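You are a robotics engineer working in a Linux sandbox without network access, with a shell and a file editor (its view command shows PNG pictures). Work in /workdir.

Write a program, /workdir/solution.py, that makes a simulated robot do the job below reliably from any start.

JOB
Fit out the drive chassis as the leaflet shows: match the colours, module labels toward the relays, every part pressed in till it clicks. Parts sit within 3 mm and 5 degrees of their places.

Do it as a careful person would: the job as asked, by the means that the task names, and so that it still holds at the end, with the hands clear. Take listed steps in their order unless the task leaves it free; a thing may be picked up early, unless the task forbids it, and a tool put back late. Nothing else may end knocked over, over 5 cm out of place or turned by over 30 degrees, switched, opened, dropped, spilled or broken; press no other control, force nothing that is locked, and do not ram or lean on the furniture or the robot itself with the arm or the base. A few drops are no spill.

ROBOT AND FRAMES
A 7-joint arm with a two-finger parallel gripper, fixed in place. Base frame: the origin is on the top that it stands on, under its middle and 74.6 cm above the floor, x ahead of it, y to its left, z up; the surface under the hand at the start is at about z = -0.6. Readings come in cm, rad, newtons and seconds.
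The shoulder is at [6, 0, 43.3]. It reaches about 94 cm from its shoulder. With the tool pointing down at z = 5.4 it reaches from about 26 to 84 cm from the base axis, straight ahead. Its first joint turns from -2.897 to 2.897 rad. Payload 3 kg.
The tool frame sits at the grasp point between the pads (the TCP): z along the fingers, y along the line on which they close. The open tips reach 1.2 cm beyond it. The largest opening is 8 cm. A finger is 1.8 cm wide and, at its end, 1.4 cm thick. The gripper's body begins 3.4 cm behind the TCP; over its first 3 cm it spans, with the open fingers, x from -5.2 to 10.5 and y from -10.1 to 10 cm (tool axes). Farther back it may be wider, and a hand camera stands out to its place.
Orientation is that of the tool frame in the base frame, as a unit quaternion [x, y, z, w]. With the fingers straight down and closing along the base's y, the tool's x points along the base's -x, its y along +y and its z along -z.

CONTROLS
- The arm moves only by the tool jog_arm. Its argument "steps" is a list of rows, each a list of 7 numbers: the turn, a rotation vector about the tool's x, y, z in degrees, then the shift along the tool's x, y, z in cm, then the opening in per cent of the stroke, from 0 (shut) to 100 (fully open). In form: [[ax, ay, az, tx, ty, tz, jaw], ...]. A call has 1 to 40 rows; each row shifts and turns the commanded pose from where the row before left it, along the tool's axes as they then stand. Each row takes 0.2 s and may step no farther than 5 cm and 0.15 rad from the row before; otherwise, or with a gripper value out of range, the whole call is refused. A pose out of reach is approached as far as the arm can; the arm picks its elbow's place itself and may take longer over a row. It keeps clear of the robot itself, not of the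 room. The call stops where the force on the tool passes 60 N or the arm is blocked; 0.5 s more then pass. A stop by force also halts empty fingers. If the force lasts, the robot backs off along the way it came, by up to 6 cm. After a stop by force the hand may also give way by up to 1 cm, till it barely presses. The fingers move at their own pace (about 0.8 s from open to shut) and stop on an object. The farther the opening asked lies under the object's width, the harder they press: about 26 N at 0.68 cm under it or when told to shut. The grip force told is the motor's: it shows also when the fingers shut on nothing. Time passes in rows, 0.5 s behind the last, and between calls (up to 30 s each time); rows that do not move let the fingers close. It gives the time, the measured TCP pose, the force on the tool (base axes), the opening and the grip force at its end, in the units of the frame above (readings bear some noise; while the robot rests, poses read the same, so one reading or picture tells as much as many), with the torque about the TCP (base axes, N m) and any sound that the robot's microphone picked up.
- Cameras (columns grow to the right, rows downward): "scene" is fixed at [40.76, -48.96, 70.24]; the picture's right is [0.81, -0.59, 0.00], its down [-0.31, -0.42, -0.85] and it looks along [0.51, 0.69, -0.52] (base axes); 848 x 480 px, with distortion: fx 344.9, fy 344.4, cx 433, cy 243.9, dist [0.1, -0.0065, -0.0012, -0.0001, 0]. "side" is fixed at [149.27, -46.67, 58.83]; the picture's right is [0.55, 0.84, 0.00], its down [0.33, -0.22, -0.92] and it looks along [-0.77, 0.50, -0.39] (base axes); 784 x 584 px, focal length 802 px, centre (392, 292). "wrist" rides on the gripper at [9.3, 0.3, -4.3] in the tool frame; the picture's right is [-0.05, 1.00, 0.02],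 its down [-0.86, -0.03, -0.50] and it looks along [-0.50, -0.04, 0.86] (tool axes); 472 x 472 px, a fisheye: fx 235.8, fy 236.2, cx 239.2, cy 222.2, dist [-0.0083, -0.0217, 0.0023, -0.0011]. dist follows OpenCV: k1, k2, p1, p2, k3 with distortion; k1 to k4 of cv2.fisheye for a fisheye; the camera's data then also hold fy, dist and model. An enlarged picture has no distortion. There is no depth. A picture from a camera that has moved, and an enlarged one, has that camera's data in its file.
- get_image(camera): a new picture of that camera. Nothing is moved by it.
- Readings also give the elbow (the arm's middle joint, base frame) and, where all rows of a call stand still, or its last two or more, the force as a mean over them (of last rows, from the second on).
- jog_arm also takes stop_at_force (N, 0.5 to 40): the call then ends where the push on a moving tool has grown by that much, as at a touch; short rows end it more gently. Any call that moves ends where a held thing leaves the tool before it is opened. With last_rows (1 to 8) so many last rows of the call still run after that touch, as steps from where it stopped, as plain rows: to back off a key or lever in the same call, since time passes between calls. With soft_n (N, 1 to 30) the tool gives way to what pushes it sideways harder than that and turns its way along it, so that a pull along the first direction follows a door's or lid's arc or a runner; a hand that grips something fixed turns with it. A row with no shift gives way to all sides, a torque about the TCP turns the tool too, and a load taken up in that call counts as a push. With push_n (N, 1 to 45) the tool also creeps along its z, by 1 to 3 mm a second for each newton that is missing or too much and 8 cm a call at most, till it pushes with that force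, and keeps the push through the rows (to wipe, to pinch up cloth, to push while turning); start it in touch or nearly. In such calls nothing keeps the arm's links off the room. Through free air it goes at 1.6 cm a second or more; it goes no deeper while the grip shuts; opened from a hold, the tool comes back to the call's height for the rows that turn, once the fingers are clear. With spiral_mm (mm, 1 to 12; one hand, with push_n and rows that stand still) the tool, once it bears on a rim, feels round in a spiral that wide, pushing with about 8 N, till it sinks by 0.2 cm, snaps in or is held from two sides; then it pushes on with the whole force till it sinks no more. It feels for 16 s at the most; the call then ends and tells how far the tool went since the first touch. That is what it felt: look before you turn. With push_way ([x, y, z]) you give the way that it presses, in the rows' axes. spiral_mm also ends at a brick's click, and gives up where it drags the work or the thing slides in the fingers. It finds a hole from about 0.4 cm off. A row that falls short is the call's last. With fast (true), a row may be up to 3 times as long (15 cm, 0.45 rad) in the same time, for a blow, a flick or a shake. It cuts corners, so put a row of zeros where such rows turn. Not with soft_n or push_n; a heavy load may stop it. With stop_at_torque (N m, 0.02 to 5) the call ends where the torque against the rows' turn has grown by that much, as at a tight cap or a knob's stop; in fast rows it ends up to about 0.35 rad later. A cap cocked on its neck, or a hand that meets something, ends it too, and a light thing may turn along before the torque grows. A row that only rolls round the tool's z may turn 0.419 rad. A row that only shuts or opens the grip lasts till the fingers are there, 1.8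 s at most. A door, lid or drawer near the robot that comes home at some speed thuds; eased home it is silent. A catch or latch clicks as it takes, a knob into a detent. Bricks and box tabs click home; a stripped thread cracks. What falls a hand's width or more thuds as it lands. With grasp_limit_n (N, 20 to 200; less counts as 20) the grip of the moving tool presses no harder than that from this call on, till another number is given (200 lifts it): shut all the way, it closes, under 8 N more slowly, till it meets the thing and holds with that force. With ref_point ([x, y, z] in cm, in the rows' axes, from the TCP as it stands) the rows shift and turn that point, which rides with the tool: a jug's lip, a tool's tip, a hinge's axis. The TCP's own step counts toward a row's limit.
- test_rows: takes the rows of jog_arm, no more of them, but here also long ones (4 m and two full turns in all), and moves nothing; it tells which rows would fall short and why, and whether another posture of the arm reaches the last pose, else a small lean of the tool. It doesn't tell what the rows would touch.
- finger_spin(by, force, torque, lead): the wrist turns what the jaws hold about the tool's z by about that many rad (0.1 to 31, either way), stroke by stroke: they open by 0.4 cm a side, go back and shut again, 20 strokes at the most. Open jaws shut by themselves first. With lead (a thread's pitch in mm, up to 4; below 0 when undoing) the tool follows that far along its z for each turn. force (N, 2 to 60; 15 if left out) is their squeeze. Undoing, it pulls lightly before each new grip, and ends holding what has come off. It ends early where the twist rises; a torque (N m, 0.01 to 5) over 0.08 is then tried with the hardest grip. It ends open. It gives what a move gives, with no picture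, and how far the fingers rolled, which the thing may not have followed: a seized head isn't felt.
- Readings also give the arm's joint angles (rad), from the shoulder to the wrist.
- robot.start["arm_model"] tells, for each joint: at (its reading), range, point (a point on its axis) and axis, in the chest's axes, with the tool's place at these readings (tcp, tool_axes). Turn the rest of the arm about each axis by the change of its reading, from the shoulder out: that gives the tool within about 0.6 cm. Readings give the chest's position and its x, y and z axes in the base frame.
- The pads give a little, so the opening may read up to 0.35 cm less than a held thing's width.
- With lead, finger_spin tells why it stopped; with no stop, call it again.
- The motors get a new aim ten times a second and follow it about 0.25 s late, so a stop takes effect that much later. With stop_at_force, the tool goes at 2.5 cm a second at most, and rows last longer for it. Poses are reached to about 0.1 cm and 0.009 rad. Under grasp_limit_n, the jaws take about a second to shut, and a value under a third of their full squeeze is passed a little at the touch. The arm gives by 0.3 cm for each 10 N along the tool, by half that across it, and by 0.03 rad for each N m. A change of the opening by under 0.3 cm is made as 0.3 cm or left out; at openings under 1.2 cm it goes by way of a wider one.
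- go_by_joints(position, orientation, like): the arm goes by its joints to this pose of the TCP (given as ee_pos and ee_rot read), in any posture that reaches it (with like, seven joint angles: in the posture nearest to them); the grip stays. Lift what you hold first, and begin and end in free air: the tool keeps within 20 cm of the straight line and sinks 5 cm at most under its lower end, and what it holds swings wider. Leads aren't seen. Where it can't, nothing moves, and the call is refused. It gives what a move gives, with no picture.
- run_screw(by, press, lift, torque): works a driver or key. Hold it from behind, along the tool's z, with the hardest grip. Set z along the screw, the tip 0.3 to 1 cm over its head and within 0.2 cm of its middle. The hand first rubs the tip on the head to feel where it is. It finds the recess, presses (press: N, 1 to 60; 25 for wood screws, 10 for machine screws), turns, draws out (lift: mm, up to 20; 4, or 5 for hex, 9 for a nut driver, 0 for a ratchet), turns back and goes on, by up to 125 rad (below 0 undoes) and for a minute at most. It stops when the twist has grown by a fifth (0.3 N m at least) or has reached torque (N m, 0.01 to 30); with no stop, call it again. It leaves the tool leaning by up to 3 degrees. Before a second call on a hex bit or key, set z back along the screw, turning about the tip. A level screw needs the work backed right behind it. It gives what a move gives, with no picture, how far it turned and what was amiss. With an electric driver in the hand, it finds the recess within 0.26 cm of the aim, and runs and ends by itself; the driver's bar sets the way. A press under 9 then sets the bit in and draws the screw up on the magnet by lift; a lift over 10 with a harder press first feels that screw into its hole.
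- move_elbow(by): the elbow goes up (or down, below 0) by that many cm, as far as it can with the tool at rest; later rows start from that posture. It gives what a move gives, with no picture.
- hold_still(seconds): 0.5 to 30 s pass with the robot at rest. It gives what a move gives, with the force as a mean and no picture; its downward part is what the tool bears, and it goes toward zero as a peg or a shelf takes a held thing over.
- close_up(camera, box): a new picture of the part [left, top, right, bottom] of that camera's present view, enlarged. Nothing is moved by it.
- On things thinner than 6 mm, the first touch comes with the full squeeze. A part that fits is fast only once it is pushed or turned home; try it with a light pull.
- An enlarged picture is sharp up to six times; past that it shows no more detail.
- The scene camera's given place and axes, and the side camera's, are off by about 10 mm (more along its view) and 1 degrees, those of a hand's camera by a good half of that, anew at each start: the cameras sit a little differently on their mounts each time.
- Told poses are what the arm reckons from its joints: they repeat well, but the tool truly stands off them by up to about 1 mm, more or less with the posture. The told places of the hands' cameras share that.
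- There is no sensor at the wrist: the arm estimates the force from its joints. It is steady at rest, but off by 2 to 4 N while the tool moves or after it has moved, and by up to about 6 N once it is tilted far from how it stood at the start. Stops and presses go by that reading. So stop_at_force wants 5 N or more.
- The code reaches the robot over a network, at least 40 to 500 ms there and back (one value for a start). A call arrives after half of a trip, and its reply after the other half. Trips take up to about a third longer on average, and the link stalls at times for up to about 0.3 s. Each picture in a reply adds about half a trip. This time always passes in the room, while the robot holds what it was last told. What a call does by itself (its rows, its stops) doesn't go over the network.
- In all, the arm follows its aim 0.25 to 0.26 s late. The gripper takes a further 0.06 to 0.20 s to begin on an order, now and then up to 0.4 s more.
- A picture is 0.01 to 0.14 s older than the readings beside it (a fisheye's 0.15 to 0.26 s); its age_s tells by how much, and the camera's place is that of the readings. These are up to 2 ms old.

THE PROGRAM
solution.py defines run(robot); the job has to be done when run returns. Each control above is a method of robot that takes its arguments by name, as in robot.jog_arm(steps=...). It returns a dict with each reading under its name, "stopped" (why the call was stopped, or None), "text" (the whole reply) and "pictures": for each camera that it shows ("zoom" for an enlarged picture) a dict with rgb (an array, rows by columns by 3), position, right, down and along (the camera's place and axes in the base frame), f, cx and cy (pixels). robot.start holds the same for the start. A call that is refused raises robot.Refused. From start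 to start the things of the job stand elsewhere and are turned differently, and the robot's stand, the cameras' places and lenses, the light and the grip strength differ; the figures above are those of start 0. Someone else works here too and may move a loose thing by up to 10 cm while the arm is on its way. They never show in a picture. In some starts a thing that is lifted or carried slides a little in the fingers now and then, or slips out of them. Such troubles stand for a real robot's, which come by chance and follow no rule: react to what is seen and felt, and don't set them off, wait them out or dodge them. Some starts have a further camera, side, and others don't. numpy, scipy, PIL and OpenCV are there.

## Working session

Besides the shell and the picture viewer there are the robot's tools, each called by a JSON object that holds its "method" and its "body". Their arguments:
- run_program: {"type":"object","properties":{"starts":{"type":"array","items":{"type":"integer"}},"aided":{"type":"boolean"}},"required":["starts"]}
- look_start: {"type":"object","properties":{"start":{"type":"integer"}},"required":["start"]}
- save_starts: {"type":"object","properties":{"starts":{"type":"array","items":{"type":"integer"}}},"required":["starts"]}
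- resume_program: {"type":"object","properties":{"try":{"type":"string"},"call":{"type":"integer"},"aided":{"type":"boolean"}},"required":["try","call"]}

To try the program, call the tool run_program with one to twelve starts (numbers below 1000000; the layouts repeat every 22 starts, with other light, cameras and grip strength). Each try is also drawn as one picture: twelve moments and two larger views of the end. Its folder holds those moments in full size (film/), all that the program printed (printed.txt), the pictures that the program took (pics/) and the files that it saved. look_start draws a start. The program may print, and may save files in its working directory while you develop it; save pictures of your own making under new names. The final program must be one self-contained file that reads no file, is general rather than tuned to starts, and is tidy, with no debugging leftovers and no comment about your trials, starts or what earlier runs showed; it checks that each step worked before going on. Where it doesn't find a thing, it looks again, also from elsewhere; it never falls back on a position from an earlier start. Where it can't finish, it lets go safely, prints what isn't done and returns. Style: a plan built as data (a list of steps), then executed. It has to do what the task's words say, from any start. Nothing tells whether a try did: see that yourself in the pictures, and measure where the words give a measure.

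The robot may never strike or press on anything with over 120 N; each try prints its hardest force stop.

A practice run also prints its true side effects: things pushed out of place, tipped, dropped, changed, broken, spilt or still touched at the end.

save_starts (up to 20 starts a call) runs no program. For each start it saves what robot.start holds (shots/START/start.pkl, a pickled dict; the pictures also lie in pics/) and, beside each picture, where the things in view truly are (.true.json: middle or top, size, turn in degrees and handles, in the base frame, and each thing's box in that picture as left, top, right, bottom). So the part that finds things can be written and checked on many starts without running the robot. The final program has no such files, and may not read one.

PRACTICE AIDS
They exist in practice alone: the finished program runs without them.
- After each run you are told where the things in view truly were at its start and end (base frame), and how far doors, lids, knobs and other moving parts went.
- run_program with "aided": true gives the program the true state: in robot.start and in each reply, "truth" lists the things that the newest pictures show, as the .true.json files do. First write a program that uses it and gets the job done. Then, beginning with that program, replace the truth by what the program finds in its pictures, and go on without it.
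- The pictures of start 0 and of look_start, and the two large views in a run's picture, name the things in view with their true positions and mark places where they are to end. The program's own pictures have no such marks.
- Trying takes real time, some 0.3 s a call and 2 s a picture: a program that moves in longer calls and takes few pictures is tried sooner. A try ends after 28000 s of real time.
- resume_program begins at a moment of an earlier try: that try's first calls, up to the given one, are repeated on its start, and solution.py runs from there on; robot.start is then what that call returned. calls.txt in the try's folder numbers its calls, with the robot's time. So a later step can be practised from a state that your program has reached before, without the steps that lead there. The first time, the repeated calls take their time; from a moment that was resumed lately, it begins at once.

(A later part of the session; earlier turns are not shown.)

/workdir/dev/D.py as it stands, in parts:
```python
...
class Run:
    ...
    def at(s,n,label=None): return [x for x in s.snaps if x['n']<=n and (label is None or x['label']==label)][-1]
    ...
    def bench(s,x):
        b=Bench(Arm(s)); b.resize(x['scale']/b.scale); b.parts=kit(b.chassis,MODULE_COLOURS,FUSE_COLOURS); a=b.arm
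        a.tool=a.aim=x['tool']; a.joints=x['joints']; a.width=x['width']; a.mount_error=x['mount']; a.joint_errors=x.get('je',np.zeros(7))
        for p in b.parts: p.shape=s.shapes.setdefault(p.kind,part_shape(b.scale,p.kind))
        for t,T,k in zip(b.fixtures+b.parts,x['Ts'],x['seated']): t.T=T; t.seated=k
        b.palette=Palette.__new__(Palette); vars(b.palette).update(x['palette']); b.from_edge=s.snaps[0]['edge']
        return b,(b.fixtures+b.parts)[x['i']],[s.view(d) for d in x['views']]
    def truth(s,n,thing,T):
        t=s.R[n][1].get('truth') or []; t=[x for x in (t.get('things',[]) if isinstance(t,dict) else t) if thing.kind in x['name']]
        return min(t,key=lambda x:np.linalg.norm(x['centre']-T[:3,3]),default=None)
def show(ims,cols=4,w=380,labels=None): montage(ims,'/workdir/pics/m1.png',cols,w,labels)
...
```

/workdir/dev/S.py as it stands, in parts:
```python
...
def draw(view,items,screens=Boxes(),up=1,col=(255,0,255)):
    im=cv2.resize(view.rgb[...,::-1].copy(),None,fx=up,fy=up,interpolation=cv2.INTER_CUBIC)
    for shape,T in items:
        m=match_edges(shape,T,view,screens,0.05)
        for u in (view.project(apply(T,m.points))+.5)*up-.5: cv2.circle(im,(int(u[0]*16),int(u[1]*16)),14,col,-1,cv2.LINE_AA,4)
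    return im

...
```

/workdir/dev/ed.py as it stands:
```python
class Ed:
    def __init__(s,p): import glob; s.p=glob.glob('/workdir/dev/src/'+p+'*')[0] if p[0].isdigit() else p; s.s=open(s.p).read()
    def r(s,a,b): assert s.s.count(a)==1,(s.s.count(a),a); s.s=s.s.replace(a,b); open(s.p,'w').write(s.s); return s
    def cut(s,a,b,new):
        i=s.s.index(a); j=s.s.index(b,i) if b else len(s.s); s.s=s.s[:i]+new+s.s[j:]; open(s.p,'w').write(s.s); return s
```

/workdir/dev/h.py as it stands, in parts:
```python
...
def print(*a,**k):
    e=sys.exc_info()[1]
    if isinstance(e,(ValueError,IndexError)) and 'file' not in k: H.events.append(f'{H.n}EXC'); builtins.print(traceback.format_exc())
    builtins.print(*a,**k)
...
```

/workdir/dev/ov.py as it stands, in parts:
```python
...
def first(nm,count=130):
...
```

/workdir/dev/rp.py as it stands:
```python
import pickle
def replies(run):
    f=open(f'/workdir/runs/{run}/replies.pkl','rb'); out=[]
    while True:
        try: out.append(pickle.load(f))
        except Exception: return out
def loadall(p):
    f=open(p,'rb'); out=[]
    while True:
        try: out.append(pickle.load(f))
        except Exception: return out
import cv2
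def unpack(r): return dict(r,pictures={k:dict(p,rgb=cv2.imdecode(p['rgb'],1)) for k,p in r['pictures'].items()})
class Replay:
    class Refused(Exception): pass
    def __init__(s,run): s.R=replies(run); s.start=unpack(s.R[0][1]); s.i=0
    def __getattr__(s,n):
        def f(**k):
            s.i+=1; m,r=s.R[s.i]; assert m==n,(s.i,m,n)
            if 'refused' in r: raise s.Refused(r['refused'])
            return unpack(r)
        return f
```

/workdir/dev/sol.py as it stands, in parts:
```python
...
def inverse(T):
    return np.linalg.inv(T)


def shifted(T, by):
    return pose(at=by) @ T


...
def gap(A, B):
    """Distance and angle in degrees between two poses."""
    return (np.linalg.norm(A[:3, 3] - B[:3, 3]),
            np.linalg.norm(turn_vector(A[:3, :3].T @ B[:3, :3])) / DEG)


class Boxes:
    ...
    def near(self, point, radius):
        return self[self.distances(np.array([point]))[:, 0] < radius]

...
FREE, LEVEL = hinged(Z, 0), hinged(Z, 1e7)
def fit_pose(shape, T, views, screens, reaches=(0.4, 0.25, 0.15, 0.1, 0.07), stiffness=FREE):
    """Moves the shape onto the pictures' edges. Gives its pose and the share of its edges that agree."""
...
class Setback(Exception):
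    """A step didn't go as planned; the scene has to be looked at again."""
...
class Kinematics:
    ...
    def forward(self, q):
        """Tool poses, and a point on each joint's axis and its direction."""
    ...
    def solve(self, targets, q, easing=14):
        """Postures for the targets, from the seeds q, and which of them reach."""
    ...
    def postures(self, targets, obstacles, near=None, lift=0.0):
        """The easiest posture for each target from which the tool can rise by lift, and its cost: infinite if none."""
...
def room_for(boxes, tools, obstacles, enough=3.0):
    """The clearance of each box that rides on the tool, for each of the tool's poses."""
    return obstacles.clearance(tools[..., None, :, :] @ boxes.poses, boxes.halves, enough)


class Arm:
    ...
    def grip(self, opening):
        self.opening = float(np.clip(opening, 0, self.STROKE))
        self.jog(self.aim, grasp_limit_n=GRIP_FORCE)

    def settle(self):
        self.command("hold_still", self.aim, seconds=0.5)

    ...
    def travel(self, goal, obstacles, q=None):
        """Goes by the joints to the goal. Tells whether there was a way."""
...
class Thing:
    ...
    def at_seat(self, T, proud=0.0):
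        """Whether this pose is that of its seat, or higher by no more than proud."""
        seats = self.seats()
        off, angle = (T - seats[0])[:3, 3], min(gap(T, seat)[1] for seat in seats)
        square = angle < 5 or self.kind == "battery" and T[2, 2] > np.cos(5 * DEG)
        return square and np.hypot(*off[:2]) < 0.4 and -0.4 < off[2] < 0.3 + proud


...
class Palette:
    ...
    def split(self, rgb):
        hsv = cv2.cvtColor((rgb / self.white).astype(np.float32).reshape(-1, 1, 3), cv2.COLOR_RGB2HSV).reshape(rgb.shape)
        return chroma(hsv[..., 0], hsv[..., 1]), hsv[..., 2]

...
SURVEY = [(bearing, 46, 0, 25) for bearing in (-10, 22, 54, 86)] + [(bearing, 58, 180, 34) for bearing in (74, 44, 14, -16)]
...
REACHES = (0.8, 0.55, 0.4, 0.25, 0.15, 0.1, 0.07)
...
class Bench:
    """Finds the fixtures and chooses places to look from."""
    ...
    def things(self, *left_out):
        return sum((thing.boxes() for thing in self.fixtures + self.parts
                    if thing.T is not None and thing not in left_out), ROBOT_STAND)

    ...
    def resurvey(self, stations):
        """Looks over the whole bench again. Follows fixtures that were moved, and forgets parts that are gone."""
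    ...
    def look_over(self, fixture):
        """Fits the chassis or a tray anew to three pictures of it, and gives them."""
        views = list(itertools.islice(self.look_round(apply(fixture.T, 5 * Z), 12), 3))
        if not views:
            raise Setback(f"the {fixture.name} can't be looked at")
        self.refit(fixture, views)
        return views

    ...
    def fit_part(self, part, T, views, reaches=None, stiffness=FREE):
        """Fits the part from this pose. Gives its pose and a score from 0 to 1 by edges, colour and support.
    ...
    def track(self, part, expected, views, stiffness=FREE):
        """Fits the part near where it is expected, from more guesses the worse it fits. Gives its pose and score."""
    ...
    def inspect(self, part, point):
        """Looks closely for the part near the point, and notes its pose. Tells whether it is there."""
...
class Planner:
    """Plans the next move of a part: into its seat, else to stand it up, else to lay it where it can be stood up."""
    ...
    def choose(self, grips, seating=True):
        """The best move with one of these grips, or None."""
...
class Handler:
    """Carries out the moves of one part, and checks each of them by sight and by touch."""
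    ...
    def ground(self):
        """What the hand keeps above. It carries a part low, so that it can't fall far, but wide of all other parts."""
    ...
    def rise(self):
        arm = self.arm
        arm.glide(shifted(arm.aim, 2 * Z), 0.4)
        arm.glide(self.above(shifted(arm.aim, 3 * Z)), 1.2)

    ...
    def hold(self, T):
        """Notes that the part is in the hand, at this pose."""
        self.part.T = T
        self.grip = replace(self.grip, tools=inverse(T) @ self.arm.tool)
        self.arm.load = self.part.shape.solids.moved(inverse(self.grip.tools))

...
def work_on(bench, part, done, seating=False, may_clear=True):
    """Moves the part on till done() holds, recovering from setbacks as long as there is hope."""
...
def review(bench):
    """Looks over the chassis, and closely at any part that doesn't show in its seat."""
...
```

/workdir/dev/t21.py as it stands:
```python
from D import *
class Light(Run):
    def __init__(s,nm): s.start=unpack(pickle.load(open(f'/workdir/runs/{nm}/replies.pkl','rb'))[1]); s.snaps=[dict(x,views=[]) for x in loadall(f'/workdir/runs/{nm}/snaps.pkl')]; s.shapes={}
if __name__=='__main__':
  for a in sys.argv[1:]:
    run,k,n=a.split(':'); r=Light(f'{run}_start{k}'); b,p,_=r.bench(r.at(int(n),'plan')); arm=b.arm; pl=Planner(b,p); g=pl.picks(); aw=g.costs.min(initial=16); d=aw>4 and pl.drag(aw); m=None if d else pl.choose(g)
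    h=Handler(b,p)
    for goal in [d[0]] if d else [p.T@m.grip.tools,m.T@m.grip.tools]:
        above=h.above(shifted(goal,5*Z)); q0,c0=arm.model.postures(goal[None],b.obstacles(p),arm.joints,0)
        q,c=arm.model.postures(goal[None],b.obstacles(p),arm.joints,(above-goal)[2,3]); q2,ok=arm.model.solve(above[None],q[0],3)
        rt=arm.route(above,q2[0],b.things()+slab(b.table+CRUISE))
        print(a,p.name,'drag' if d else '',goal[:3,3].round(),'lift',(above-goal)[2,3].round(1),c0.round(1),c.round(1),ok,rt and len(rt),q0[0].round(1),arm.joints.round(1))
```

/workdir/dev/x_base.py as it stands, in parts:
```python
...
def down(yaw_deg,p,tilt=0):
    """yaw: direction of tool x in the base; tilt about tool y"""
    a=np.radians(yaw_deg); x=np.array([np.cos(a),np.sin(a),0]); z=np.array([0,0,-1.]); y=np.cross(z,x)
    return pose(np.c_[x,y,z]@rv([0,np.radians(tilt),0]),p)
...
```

```bash
cd /workdir/dev && export OMP_NUM_THREADS=1 OPENBLAS_NUM_THREADS=1; grep -E "yellow (module|plug)" /workdir/runs/025_start214/log.txt | grep -vE "SETBACK|truth|PLAN|isn't" | cut -c1-140 | tail -14; grep -E "let go" /workdir/runs/025_start214/log.txt | grep True | head -5 | cut -c1-150; cat > t42.py <<'EOF'
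from D import *
r=Run('025_start214'); ims=[]
for n in (799,892,987):
    b,p,vs=r.bench(r.at(n,'refit')); held=b.parts[6]
    sc=b.things(p,held).near(p.T[:3,3],30)
    print(n,len(vs),p.T[:3,3],[round(fit_pose(p.shape,p.T,vs,sc,REACHES[f:],LEVEL)[1],2) for f in (4,2,0)],r.truth(n,p,p.T)['centre'])
    for v in vs: ims.append(draw(v,[(p.shape,p.T)],sc))
show(ims,3,420)
EOF
python3 t42.py
```

```text
[649]   CHECK yellow plug False 0.93
yellow plug: stopped in row 3: the held thing left the tool; the commanded pose is now the measured one
[671] INSPECT yellow plug [45.5  33.68  7.79] 0.4 None
[721] INSPECT yellow plug [41.5  38.5   2.09] 0.91 [42.37 39.67  1.99] up[-0.    0.01 -1.  ]
[876] INSPECT yellow plug [60.02 29.5   2.34] 0.98 [60.   29.47  2.37] up[ 0.01 -0.    1.  ]
[970] INSPECT yellow plug [60.13 29.49  2.43] 0.95 [60.06 29.37  2.35] up[-0.01 -0.01  1.  ]
[1062] INSPECT yellow plug [60.01 29.51  2.38] 0.97 [59.99 29.52  2.32] up[-0.   -0.01  1.  ]
[1154] INSPECT yellow plug [60.03 20.52  2.37] 0.98 [60.04 20.55  2.37] up[-0.01  0.    1.  ]
[1245] INSPECT yellow plug [59.96 29.56  2.37] 0.97 [59.94 29.59  2.34] up[0.01 0.01 1.  ]
[1841] INSPECT yellow module [44.21 34.32  3.76] 0.97 [44.07 34.2   4.79] up[-0.73  0.36  0.58]
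[1900]   CHECK yellow module True 0.98
[1919]   refit yellow module 0.98 d[-0.03  0.05  0.07] r[-0.   0.  -0.2]
[1922]   refit yellow module 0.98 d[-0.01  0.01  0.01] r[-0.  0. -0.]
[1937]   CHECK yellow plug True 0.95
[231]   let go at [51.69 42.32  3.77] up[-0.  0.  1.] in holder [-0.04  0.04 -0.03] click True
[298]   let go at [47.93 38.3   3.8 ] up[-0. -0.  1.] in holder [0.01 0.01 0.04] click True
[366]   let go at [44.21 34.3   3.77] up[ 0. -0.  1.] in holder [ 0.02 -0.01  0.02] click True
[403]   let go at [40.53 30.36  3.74] up[-0.  0.  1.] in holder [ 0.   -0.08 -0.03] click True
[498]   let go at [52.47 41.53  7.41] up[-0.01 -0.    1.  ] in holder [-0.01 -0.14  0.08] click True
799 1 [44.183 34.301  3.778] [np.float64(0.21), np.float64(0.24), np.float64(0.24)] [43.4, 33.6, 5.1]
892 1 [44.183 34.301  3.778] [np.float64(0.19), np.float64(0.24), np.float64(0.17)] [43.4, 33.6, 5.1]
987 1 [44.183 34.301  3.778] [np.float64(0.21), np.float64(0.2), np.float64(0.23)] [43.4, 33.6, 5.1]
```

View /workdir/pics/m1.png

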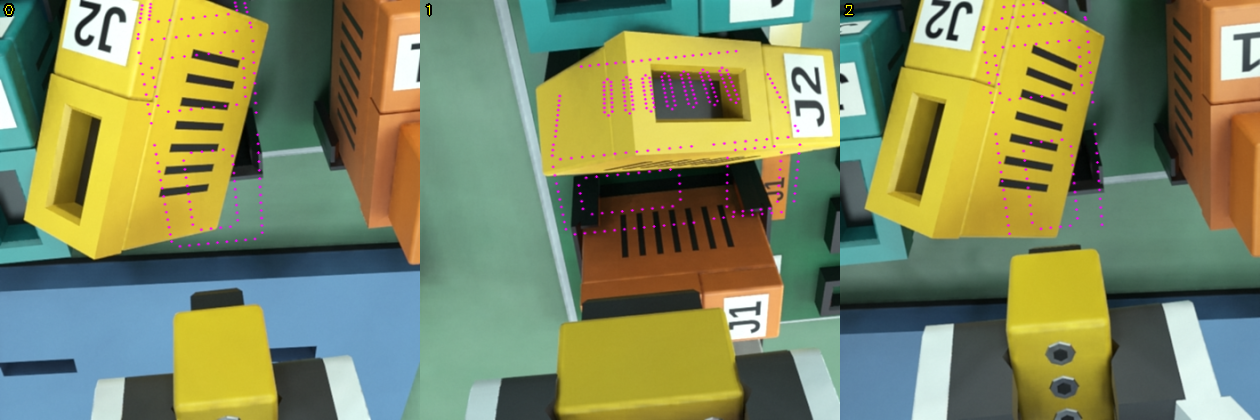

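```bash
cd /workdir/dev && W=125 ./lg 025_start214 612 661 'sight|truth yellow terminal' | head -80
```

```text
[612] . hol 0 [45.18 33.5 13.67] F [0. 2. 2.] w 1.49 25 
[613] measure 0.94 d[ 0. -0.04 0.04] r[ 0.3 -0.1 -0. ] [45.21 33.44 12.34] up[-0.01 -0. 1. ]
[614] refit yellow module 0.98 d[-0.03 -0.01 -0.01] r[ 0. 0. -0.1]
[615] . jog 6 15 [45.21 33.5 11.03] F [1. 1. 2.] w 1.49 26 
[616] measure 0.95 d[-0. 0.02 -0.02] r[ 0.2 -0.1 0.1] [45.26 33.47 9.72] up[-0. -0. 1.]
[617] refit yellow module 0.99 d[0. 0. 0.02] r[ 0. 0. -0.]
[618] . jog 4 [45.14 33.47 10.33] F [ 2. -0. 2.] w 1.49 25 
[619] . jog 2 [45.16 33.49 10.05] F [ 2. -2. 2.] w 1.49 25 
[620] . jog 17 7 [45.18 33.51 9.34] F [-0. 0. 4.] w 1.49 25 stopped in row 9: touch
[621] . jog 1 [45.18 33.5 9.26] F [-1. -1. 8.] w 1.49 25 
[622] . jog 1 [45.19 33.51 9.22] F [-2. -2. 11.] w 1.49 25 
[623] . jog 1 [45.2 33.52 9.17] F [-1. -2. 16.] w 1.49 25 
[624] . jog 1 [45.18 33.53 9.05] F [-4. -1. 19.] w 1.49 25 
[625] . jog 1 [45.17 33.52 9. ] F [-2. -2. 21.] w 1.49 25 
[626] . jog 1 [45.18 33.5 8.64] F [-0. -0. 16.] w 1.49 25 heard: snap
[627] . jog 2 [45.19 33.51 8.64] F [-1. -1. 7.] w 1.49 25 
[627] push True True peak 21.4 left 0.00
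[628] truth yellow drive module (44.3, 34.3, 3.8) -133.0 1
[628] . jog 1 [45.19 33.51 8.63] F [ 1. -2. 2.] w 2.79 0 
[628] let go at [45.24 33.48 7.33] up[0. 0. 1.] in holder [-0.07 0.02 0. ] click True
[629] . jog 6 [45.14 33.48 10.37] F [1. 1. 1.] w 2.79 0 
[630] . jog 3 [45.09 33.41 13.37] F [-0. 0. 1.] w 2.79 0 
[632] . go_ 0 [48.03 34.01 15.79] F [-0. 1. 2.] w 2.79 0 
[633] . hol 0 [48.04 33.98 15.79] F [-0. 1. 2.] w 2.79 0 
[635] . go_ 0 [50.11 43.47 15.7 ] F [2. 1. 1.] w 2.79 0 
[636] . hol 0 [50.11 43.45 15.69] F [2. 2. 1.] w 2.79 0 
[638] . go_ 0 [42.95 32.83 15.71] F [1. 2. 1.] w 2.79 0 
[639] . hol 0 [42.98 32.86 15.71] F [1. 2. 0.] w 2.79 0 
[640] refit chassis 0.87 d[-0.06 -0. -0. ] r[-0. 0. -0.1]
[641] . go_ 0 [51.65 32.75 19.05] F [-3. 0. 1.] w 2.79 0 
[642] . hol 0 [51.64 32.75 19.03] F [-3. 0. 1.] w 2.79 0 
[644] . go_ 0 [48.79 42.43 18.94] F [ 0. -1. -0.] w 2.79 0 
[645] . hol 0 [48.77 42.45 18.9 ] F [-0. -0. 0.] w 2.79 0 
[647] . go_ 0 [52.46 27.9 18.97] F [0. 1. 1.] w 2.79 0 
[648] . hol 0 [52.46 27.9 18.92] F [0. 1. 0.] w 2.79 0 
[649] INSPECT yellow plug [45.18 33.45 7.33] 0.93 [45.4 33.62 7.41] up[-0.16 -0.02 0.99]
[649] CHECK yellow plug False 0.93
[649] PLAN yellow plug x+9/+0 o1.6 w1.56>seat:1 tcp[0. 0. 1.35] to[45.11 33.44 7.33] 947
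[650] . jog 1 [52.46 27.9 18.93] F [0. 1. 0.] w 3.19 0 
[651] . go_ 0 [45.51 33.79 13.77] F [ 1. -2. 1.] w 3.19 0 
[652] . hol 0 [45.52 33.79 13.76] F [ 1. -2. 1.] w 3.19 0 
[654] . jog 6 12 [45.53 33.79 11.16] F [1. 0. 2.] w 3.19 0 
[656] . jog 1 [45.6 33.75 10.9 ] F [ 0. -0. 1.] w 3.19 0 
[657] . jog 9 8 [45.6 33.85 8.84] F [1. 1. 1.] w 3.19 0 
[658] . jog 1 [45.55 33.81 8.86] F [0. 1. 2.] w 1.47 26 
[659] truth yellow drive module (44.4, 34.3, 5.6) -133.0 3
[659] . jog 6 [45.59 33.84 10.84] F [ 0. 0. -2.] w 1.47 26 heard: pop
[660] truth yellow drive module (43.4, 33.6, 5.1) -133.0 49
[660] . jog 3 [45.58 33.89 13.86] F [ 2. 2. -1.] w 0.4 0 heard: pop stopped in row 3: the held thing left the tool
[660] SETBACK stopped in row 3: the held thing left the tool; the commanded pose is now the measured one
yellow plug: stopped in row 3: the held thing left the tool; the commanded pose is now the measured one
[661] . hol 0 [45.58 33.89 13.85] F [ 2. 2. -1.] w 0.0 30 
```

```bash
cd /workdir/dev && export OMP_NUM_THREADS=1 OPENBLAS_NUM_THREADS=1; grep -n -A42 "^class Thing" src/*.py | cut -d- -f3- | cut -c1-150; grep "truth yellow terminal" /workdir/runs/025_start214/log.txt | awk -F'[][]' '$2>622 && $2<661'; cat > t43.py <<'EOF'
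from D import *
r=Run('025_start214'); ims=[]
b,p,vs=r.bench(r.at(631,'check_seated'))
T,s=b.track(p,p.T,vs,LEVEL); print('track',s,T[:3,3],gap(T,p.T),p.at_seat(T),p.at_seat(p.T))
for f in (4,2,1):
    A,s=b.fit_part(p,p.T,vs,REACHES[f:],LEVEL); print(f,s,gap(A,p.T))
ims+=[draw(vs[0],[(p.shape,p.T)],b.things(p)),draw(vs[0],[(p.shape,T)],b.things(p))]
b,p,vs=r.bench(r.at(649,'inspect'))
for st in (LEVEL,FREE):
  for f in (4,2,1):
    A,s=b.fit_part(p,p.T,vs,REACHES[f:],st); print(st is FREE,f,s,gap(A,p.T))
ims+=[draw(v,[(p.shape,p.T)],b.things(p)) for v in vs]
show(ims,3,400)
EOF
python3 t43.py
```

```text
src/50_fixtures.py:9:class Thing:
    """A fixture, or a part with the thing that takes it and its place in that, at full size."""
    name: str
    kind: str
    colour: str = ""
    holder: "Thing" = None
    place: tuple = ()
    shape: Shape = None
    T: np.ndarray = None
    seated: bool = False

    def boxes(self):
        return self.shape.solids.moved(self.T)

    def poses_in(self, frame, place):
        """The part upright at this place in a holder's frame, each way round that looks the same."""
        step = {"module": 360, "battery": 30}.get(self.kind, 180)
        return frame @ pose(with_up(Z, range(0, 360, step)), self.shape.scale * np.array(place))

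    def seats(self):
        """Its poses once it and its holder are in."""
        return self.poses_in(self.holder.T if self.holder.seated else self.holder.seats()[0], self.place)

    def at_seat(self, T, proud=0.0):
        """Whether this pose is that of its seat, or higher by no more than proud."""
        seats = self.seats()
        off, angle = (T - seats[0])[:3, 3], min(gap(T, seat)[1] for seat in seats)
        square = angle < 5 or self.kind == "battery" and T[2, 2] > np.cos(5 * DEG)
        return square and np.hypot(*off[:2]) < 0.4 and -0.4 < off[2] < 0.3 + proud


def triangulate(views):
    """The correction of the camera's mount that makes the rays to matched features meet, and where they meet."""
    sift, features, pairs = cv2.SIFT_create(500), [], []
    for view in views:
        points, descriptors = sift.detectAndCompute(cv2.cvtColor(view.rgb, cv2.COLOR_RGB2GRAY), None)
        if len(points) > 5:
            features.append((view.told, view.rays(cv2.KeyPoint_convert(points) - 0.25) @ view.camera[:3, :3], descriptors))
    for (A, a, first), (B, b, second) in itertools.combinations(features, 2):
        if 5 < gap(A, B)[0] < 45:
            pairs += [((A, B), (a[m.queryIdx], b[m.trainIdx]))
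                      for m, rival in cv2.BFMatcher().knnMatch(first, second, k=2) if m.distance < 0.7 * rival.distance]
    if len(pairs) < 30:
[624]    truth yellow terminal plug (45.3, 33.4, 7.7) 47.0 1
[626]    truth yellow terminal plug (45.3, 33.4, 7.3) 47.0 1
[628]    truth yellow terminal plug (45.4, 33.6, 7.4) 47.0 10
[659]    truth yellow terminal plug (45.5, 33.6, 9.4) 47.0 10
[660]    truth yellow terminal plug (40.5, 41.3, 3.2) -43.0 52
track 0.535206818289616 [45.082 33.283  7.417] (np.float64(0.2106171921384448), np.float64(3.2232306517270537)) True True
4 0.3500148337356129 (np.float64(0.13790711326299226), np.float64(0.15888259375758015))
2 0.5160246450571363 (np.float64(0.20681598799107143), np.float64(2.887687732291151))
1 0.3686245371948188 (np.float64(0.11177496899340653), np.float64(13.70082696768323))
False 4 0.35766815392611034 (np.float64(0.13749013543471367), np.float64(0.15229830305738878))
False 2 0.37630016433364366 (np.float64(0.20353756740911974), np.float64(1.0705378230607558))
False 1 0.44492225798738605 (np.float64(0.28974345911486576), np.float64(0.8444268544581591))
True 4 0.37202256887812923 (np.float64(0.11858811173140978), np.float64(2.3153297749619464))
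True 2 0.40772534857680226 (np.float64(0.19703169281127936), np.float64(10.04985280297064))
True 1 0.4665753606722967 (np.float64(0.19907083880943546), np.float64(8.999711837396507))
```

View /workdir/pics/m1.png

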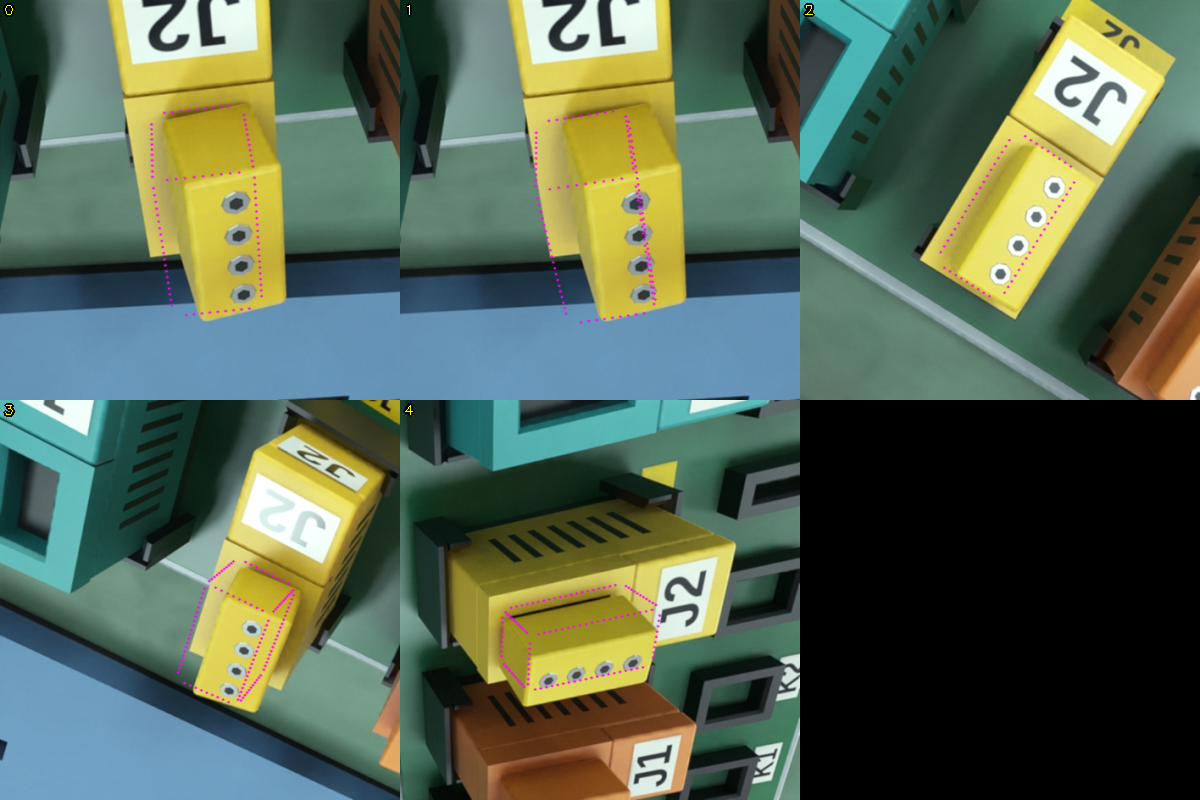

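```bash
cd /workdir/dev && export OMP_NUM_THREADS=1 OPENBLAS_NUM_THREADS=1; cat > e3.py <<'EOF'
from ed import Ed
e=Ed('85')
e.cut('    def hover(self, goal):','    def rise(self):','''    def reach_over(self, goal, height):
        """Goes at least so high above the goal, in a posture that can come straight down. Tells whether it could."""
        arm, bench, above = self.arm, self.bench, self.above(shifted(goal, height * Z))
        posture, cost = arm.model.postures(goal[None], bench.obstacles(self.part), arm.joints, (above - goal)[2, 3])
        posture, reached = arm.model.solve(above[None], posture[0], 3)
        obstacles = bench.things(self.part if self.grip else None) + self.ground()
        return np.isfinite(cost[0]) and reached[0] and arm.travel(above, obstacles, posture[0])

    def hover(self, goal):
        """Goes to above the goal. Where no way leads there, it seeks one from higher up."""
        arm, self.heading_for = self.arm, goal
        while not any(self.reach_over(goal, height) for height in (5, 10)):
            higher = shifted(arm.aim, np.outer(range(1, 6), Z))
            room = room_for(self.riders, higher, self.bench.things(self.part)).min()
            if room < 0.3 or arm.aim[2, 3] > self.bench.table + 20:
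                raise Setback("the arm can't get there")
            arm.glide(higher[-1], 1.2)
        arm.settle()

''')
e.r('''            bench.resurvey(SURVEY)
''','''            bench.resurvey(SURVEY)
            bench.review()
''')
e=Ed('90')
e.cut('def review(bench):','def withdraw','')
e.cut('def fit(bench, part):','def put_back','''def seat(bench, part):
    work_on(bench, part, lambda: part.seated or not part.holder.seated, seating=True)


def fit(bench, part):
    """Seats the part. Should its holder come out meanwhile, that is seated again first."""
    if part.holder.seated:
        seat(bench, part)
        if not part.holder.seated:
            seat(bench, part.holder)
            seat(bench, part)


''')
e.r('''    fitting = [(fit, part) for part in parts]
''','''    fitting = [*((fit, part) for part in parts), (Bench.review,)]
''')
e.r('*fitting, (review,), *fitting, *tidying','*fitting, *fitting, *tidying')
Ed('70').r('''    def search(self, part, count''','''    def review(self):
        """Looks over the chassis, and closely at any part that doesn't show in its seat."""
        views = self.look_over(self.chassis)
        for part in self.parts:
            if part.seated:
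                T, score = self.fit_part(part, part.T, views, REACHES[2:5])
                if not (score > 0.6 and part.at_seat(T)):
                    part.seated = self.inspect(part, part.T[:3, 3]) and part.at_seat(part.T)

    def search(self, part, count''')
EOF
python3 e3.py; cat > t41.py <<'EOF'
from t21 import *
for a in sys.argv[1:]:
    run,k,n=a.split(':'); r=Light(f'{run}_start{k}'); b,p,_=r.bench(r.at(int(n),'plan')); arm=b.arm; h=Handler(b,p); arm.opening=0
    g=Planner(b,p).grips; t=inverse(p.T)@arm.tool; h.grip=g[np.abs(g.tools-t).reshape(-1,16).sum(1).argmin()]; h.hold(p.T)
    m=Planner(b,p).choose(h.grip[None]); goal=m.T@h.grip.tools
    def glide(T,pace): print(' glide',T[:3,3].round(1)); arm.aim=arm.tool=T; arm.joints=arm.model.solve(T[None],arm.joints,0)[0][0]
    def swing(q,goal=None): print(' swing',arm.model.forward(q[None])[0][0,:3,3].round(1),q.round(1))
    arm.glide=glide; arm.swing=swing; arm.settle=lambda:0; t=time.time()
    try: h.hover(goal)
    except Setback as e: print(e)
    print(a,time.time()-t)
EOF
python3 t41.py 025:220:525 025:211:965; grep -E "SETBACK the a|PLAN red fuse" /workdir/runs/025_start211/log.txt | tail -4 | cut -c1-120;  W=100 ./lg 025_start211 1007 1016 'truth'; grep -E "PLAN|CHECK" /workdir/runs/025_start220/log.txt | grep -E "teal module|CHECK" | cut -c1-70 | tail -32 | paste - -
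```

```text
 glide [28.6 40.1 11.9]
 swing [28.6 40.1 22.9] [ 1.4  0.4 -0.   2.2 -0.7  1.3 -0.5]
 swing [39.4 31.9 19.7] [ 0.9  0.2 -0.1  2.5 -0.7  0.6 -0.9]
 swing [50.8 19.3 16.5] [ 0.4  0.3  0.   2.4 -0.3  0.3 -1.8]
 swing [58.4  2.3 13.3] [-0.1  0.5  0.1  2.2  0.1  0.6 -2.6]
 swing [ 58.2 -13.2  10.1] [-0.3  0.9  0.   1.6  0.1  1.3 -3. ]
025:220:525 1.924365758895874
 glide [33.3 39.6 12.8]
 swing [33.3 39.6 12.8] [ 1.6  0.6 -0.7  2.3 -1.8  0.1 -3.5]
 swing [48.3 42.6 35.6] [-0.3  0.6  1.4  2.1 -1.3  1.1 -3.5]
 swing [48.3 51.1 30.8] [-0.1  1.   1.3  1.7 -1.   1.3 -3.5]
 swing [52.9 51.7 39.8] [ 0.2  0.6  0.8  1.5 -0.5  1.1 -3.2]
 swing [58.  51.3 44.3] [ 0.3  0.4  0.5  1.6 -0.3  0.9 -2.9]
 swing [62.7 49.1 48.8] [ 0.6  0.3  0.1  1.7 -0.5  0.5 -2.4]
 swing [63.3 41.4 48.8] [ 0.7  0.4  0.   1.5 -0.5  1.2 -1.6]
 swing [57.2 33.8 48.8] [ 0.9  0.6 -0.1  1.1 -0.6  2.  -0.9]
 swing [53.  31.   9.1] [ 0.8  1.  -0.1  1.5 -0.5  1.4 -0.5]
025:211:965 3.397914171218872
[1007] PLAN red fuse y-33/+52 o1.6 w2.97>slot:14 tcp[1.13 0.02 1.38] to[52.98 29.88  1.77] 1560
[1007] SETBACK the arm can't get there
[1077] PLAN red fuse y+48/-37 o1.6 w2.97>slot:12 tcp[1.06 0.   1.4 ] to[60.42 29.86  1.77] 1643
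[1105] PLAN red fuse x+0/+0 o1.6 w1.19>seat:4 tcp[0.   0.   2.04] to[58.19  8.97  2.43] 1675
[1007] measure 0.91 d[-0.03 -0.02 -0. ] r[ 0.1 0. -0.1] [34.33 39.91 6.67] up[1. 0. 0.07]
[1007] PLAN red fuse y-33/+52 o1.6 w2.97>slot:14 tcp[1.13 0.02 1.38] to[52.98 29.88 1.77] 1560
[1007] SETBACK the arm can't get there
red fuse: the arm can't get there
[1008] . hol 0 [33.05 39.64 7.88] F [-1. -2. -0.] w 2.89 23 
[1009] . go_ 0 [33.02 39.54 7.87] F [-1. -1. -0.] w 2.89 24 
[1010] . go_ 0 [42.5 46.82 26.89] F [ 0. -1. -0.] w 2.89 24 
[1011] . go_ 0 [35.5 48.08 16.78] F [-1. -1. 1.] w 2.89 24 
[1012] . go_ 0 [36.73 49.47 21.4 ] F [-1. -0. 1.] w 2.89 23 
[1013] . go_ 0 [36.52 50.78 23.62] F [-1. -2. 1.] w 2.89 24 
[1014] . go_ 0 [36.66 53.37 25.9 ] F [ 0. 0. -0.] w 2.89 24 
[1015] . go_ 0 [37.33 53.25 25.89] F [ 0. -2. -1.] w 2.89 23 
[1016] . go_ 0 [34.28 54.38 25.87] F [-1. -2. 1.] w 2.89 24 
[291]   CHECK white module True 0.92	[413]   CHECK orange module True 0.97
[509]   CHECK yellow module True 0.97	[509] PLAN teal module y+52/-37 o1.6 w6.19>stand:8 tcp[1.31 0.   2.63]
[525] PLAN teal module y+52/-37 o1.6 w6.19>stand:9 tcp[1.33 0.01 2.75]	[552] PLAN teal module y+52/-37 o1.6 w6.19>stand:9 tcp[1.31 0.   2.63]
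[568] PLAN teal module y+52/-37 o1.6 w6.19>stand:9 tcp[1.32 0.03 2.65]	[594] PLAN teal module y+52/-37 o1.6 w6.19>stand:9 tcp[1.31 0.   2.63]
[610] PLAN teal module y+52/-37 o1.6 w6.19>stand:9 tcp[1.2  0.04 2.69]	[637] PLAN teal module y+52/-37 o1.6 w6.19>stand:10 tcp[1.31 0.   2.63
[653] PLAN teal module y+52/-37 o1.6 w6.19>stand:10 tcp[1.37 0.03 2.6 	[766]   CHECK white plug True 0.94
[797]   CHECK orange plug True 0.96	[912]   CHECK yellow plug True 0.94
[950]   CHECK relay K1 True 0.98	[1044]   CHECK relay K2 True 0.92
[1169]   CHECK relay K3 True 0.92	[1322]   CHECK red fuse True 0.95
[1391]   CHECK blue fuse True 0.96	[1425]   CHECK battery True 0.87
[1435] PLAN teal module y+52/-37 o1.6 w6.19>stand:10 tcp[1.31 0.   2.6	[1449] PLAN teal module y+52/-37 o1.6 w6.19>stand:10 tcp[1.36 0.02 2.6
[1475] PLAN teal module y+60/-30 o1.6 w6.19>stand:11 tcp[1.56 0.   2.6	[1491] PLAN teal module y+60/-30 o1.6 w6.19>stand:11 tcp[1.5  0.01 2.6
[1544] PLAN teal module y-30/+60 o1.6 w6.19>stand:8 tcp[0.82 0.   0.95	[1576] PLAN teal module x+0/+0 o1.6 w2.52>seat:2 tcp[0.   0.8  2.69] t
[1614]   CHECK teal module True 0.98	[1730]   CHECK teal plug True 0.94
```

```bash
cd /workdir/dev && cat > a24.py <<'EOF'
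# highest TCP per carry
import re,sys,glob,numpy as np
for p in sys.argv[1:]:
    out=[]
    for r in sorted(glob.glob(f'/workdir/runs/{p}_start*')):
        top=None
        for l in open(r+'/log.txt'):
            if ' PLAN ' in l and 'NONE' not in l: plan=l.split('PLAN ')[1]
            m=re.match(r'\[(\d+)\] +\. (\w+) .*?\[(.*?)\] F .*? w (\S+) (\d+)',l)
            if not m: continue
            z=float(m[3].split()[2]); held=float(m[4])>.5 and int(m[5])>15
            if held: top=max(top or (0,),(z,r[-3:],m[1],re.match(r'(.*? [xyz][+-]\d+/[+-]\d+)',plan)[1]))
            elif top: out.append(top); top=None
    z=np.array([o[0] for o in out]); print(p,len(z),np.percentile(z,(25,50,75,90,95,99)).round(1))
    if p==sys.argv[-1]: print('; '.join('%.0f %s:%s %s'%o for o in sorted(out)[::-1][:24]))
EOF
python3 a24.py 023 024 025; python3 a19.py 025
```

```text
023 371 [13.5 14.3 15.2 16.5 18.  19.8]
024 424 [13.5 14.2 15.  16.1 17.5 29.6]
025 352 [11.2 13.2 14.5 15.  15.6 16.3]
34 220:1561 teal module y-30/+60; 27 211:1010 red fuse y-33/+52; 17 203:972 relay K3 x+1/+0; 16 207:746 relay K2 x+0/+0; 16 220:1592 teal module x+0/+0; 16 212:1014 red fuse x+0/+0; 16 214:1881 yellow module x+0/+0; 16 204:924 relay K3 y+15/+15; 16 203:1049 red fuse x+0/+0; 16 203:901 relay K2 y+8/+7; 16 212:819 relay K2 y+47/-45; 16 208:747 teal plug x+0/+0; 16 208:318 orange module x+0/+0; 16 208:590 orange plug x+0/+0; 16 208:411 teal module x+0/+0; 16 194:642 orange plug y+37/-52; 16 208:657 yellow plug x+0/+0; 16 212:1086 battery x+7/+7; 16 204:438 white plug x+0/+0; 15 212:1050 blue fuse x+0/+0; 15 208:348 yellow module x+0/+0; 15 204:746 teal plug x+0/+0; 15 204:552 orange plug x+0/+0; 15 212:752 relay K1 x+0/+0
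025:193 433 modu x+0/+0 go_ t6+2.2 z13 len12 off0 r54
025:193 782 plug x+0/+0 jog t2+1.4 z9 len0 off0 r57
025:194 843 K1 x+1/+0 jog t7+1.5 z10 len0 off0 r64
025:194 1014 fuse y-25/+60 go_ t6+1.3 z11 len3 off4 r62
025:199 498 modu x+0/+0 go_ t3+1.4 z14 len0 off12 r62
025:199 646 plug y-7/-7 go_ t7+1.6 z11 len28 off2 r62
025:199 965 K1 y-6/-6 go_ t7+1.7 z14 len10 off7 r47
025:203 210 modu y+15/+15 go_ t10+1.2 z10 len0 off1 r60
025:203 521 plug x+0/+0 go_ t3+1.7 z11 len12 off0 r55
025:207 526 plug y-30/+60 go_ t3+2.2 z8 len2 off0 r59
025:207 892 fuse x+0/+0 jog t11+3.2 z8 len0 off1 r61
025:214 660 plug x+9/+0 jog t2+1.4 z14 len0 off7 r54
```

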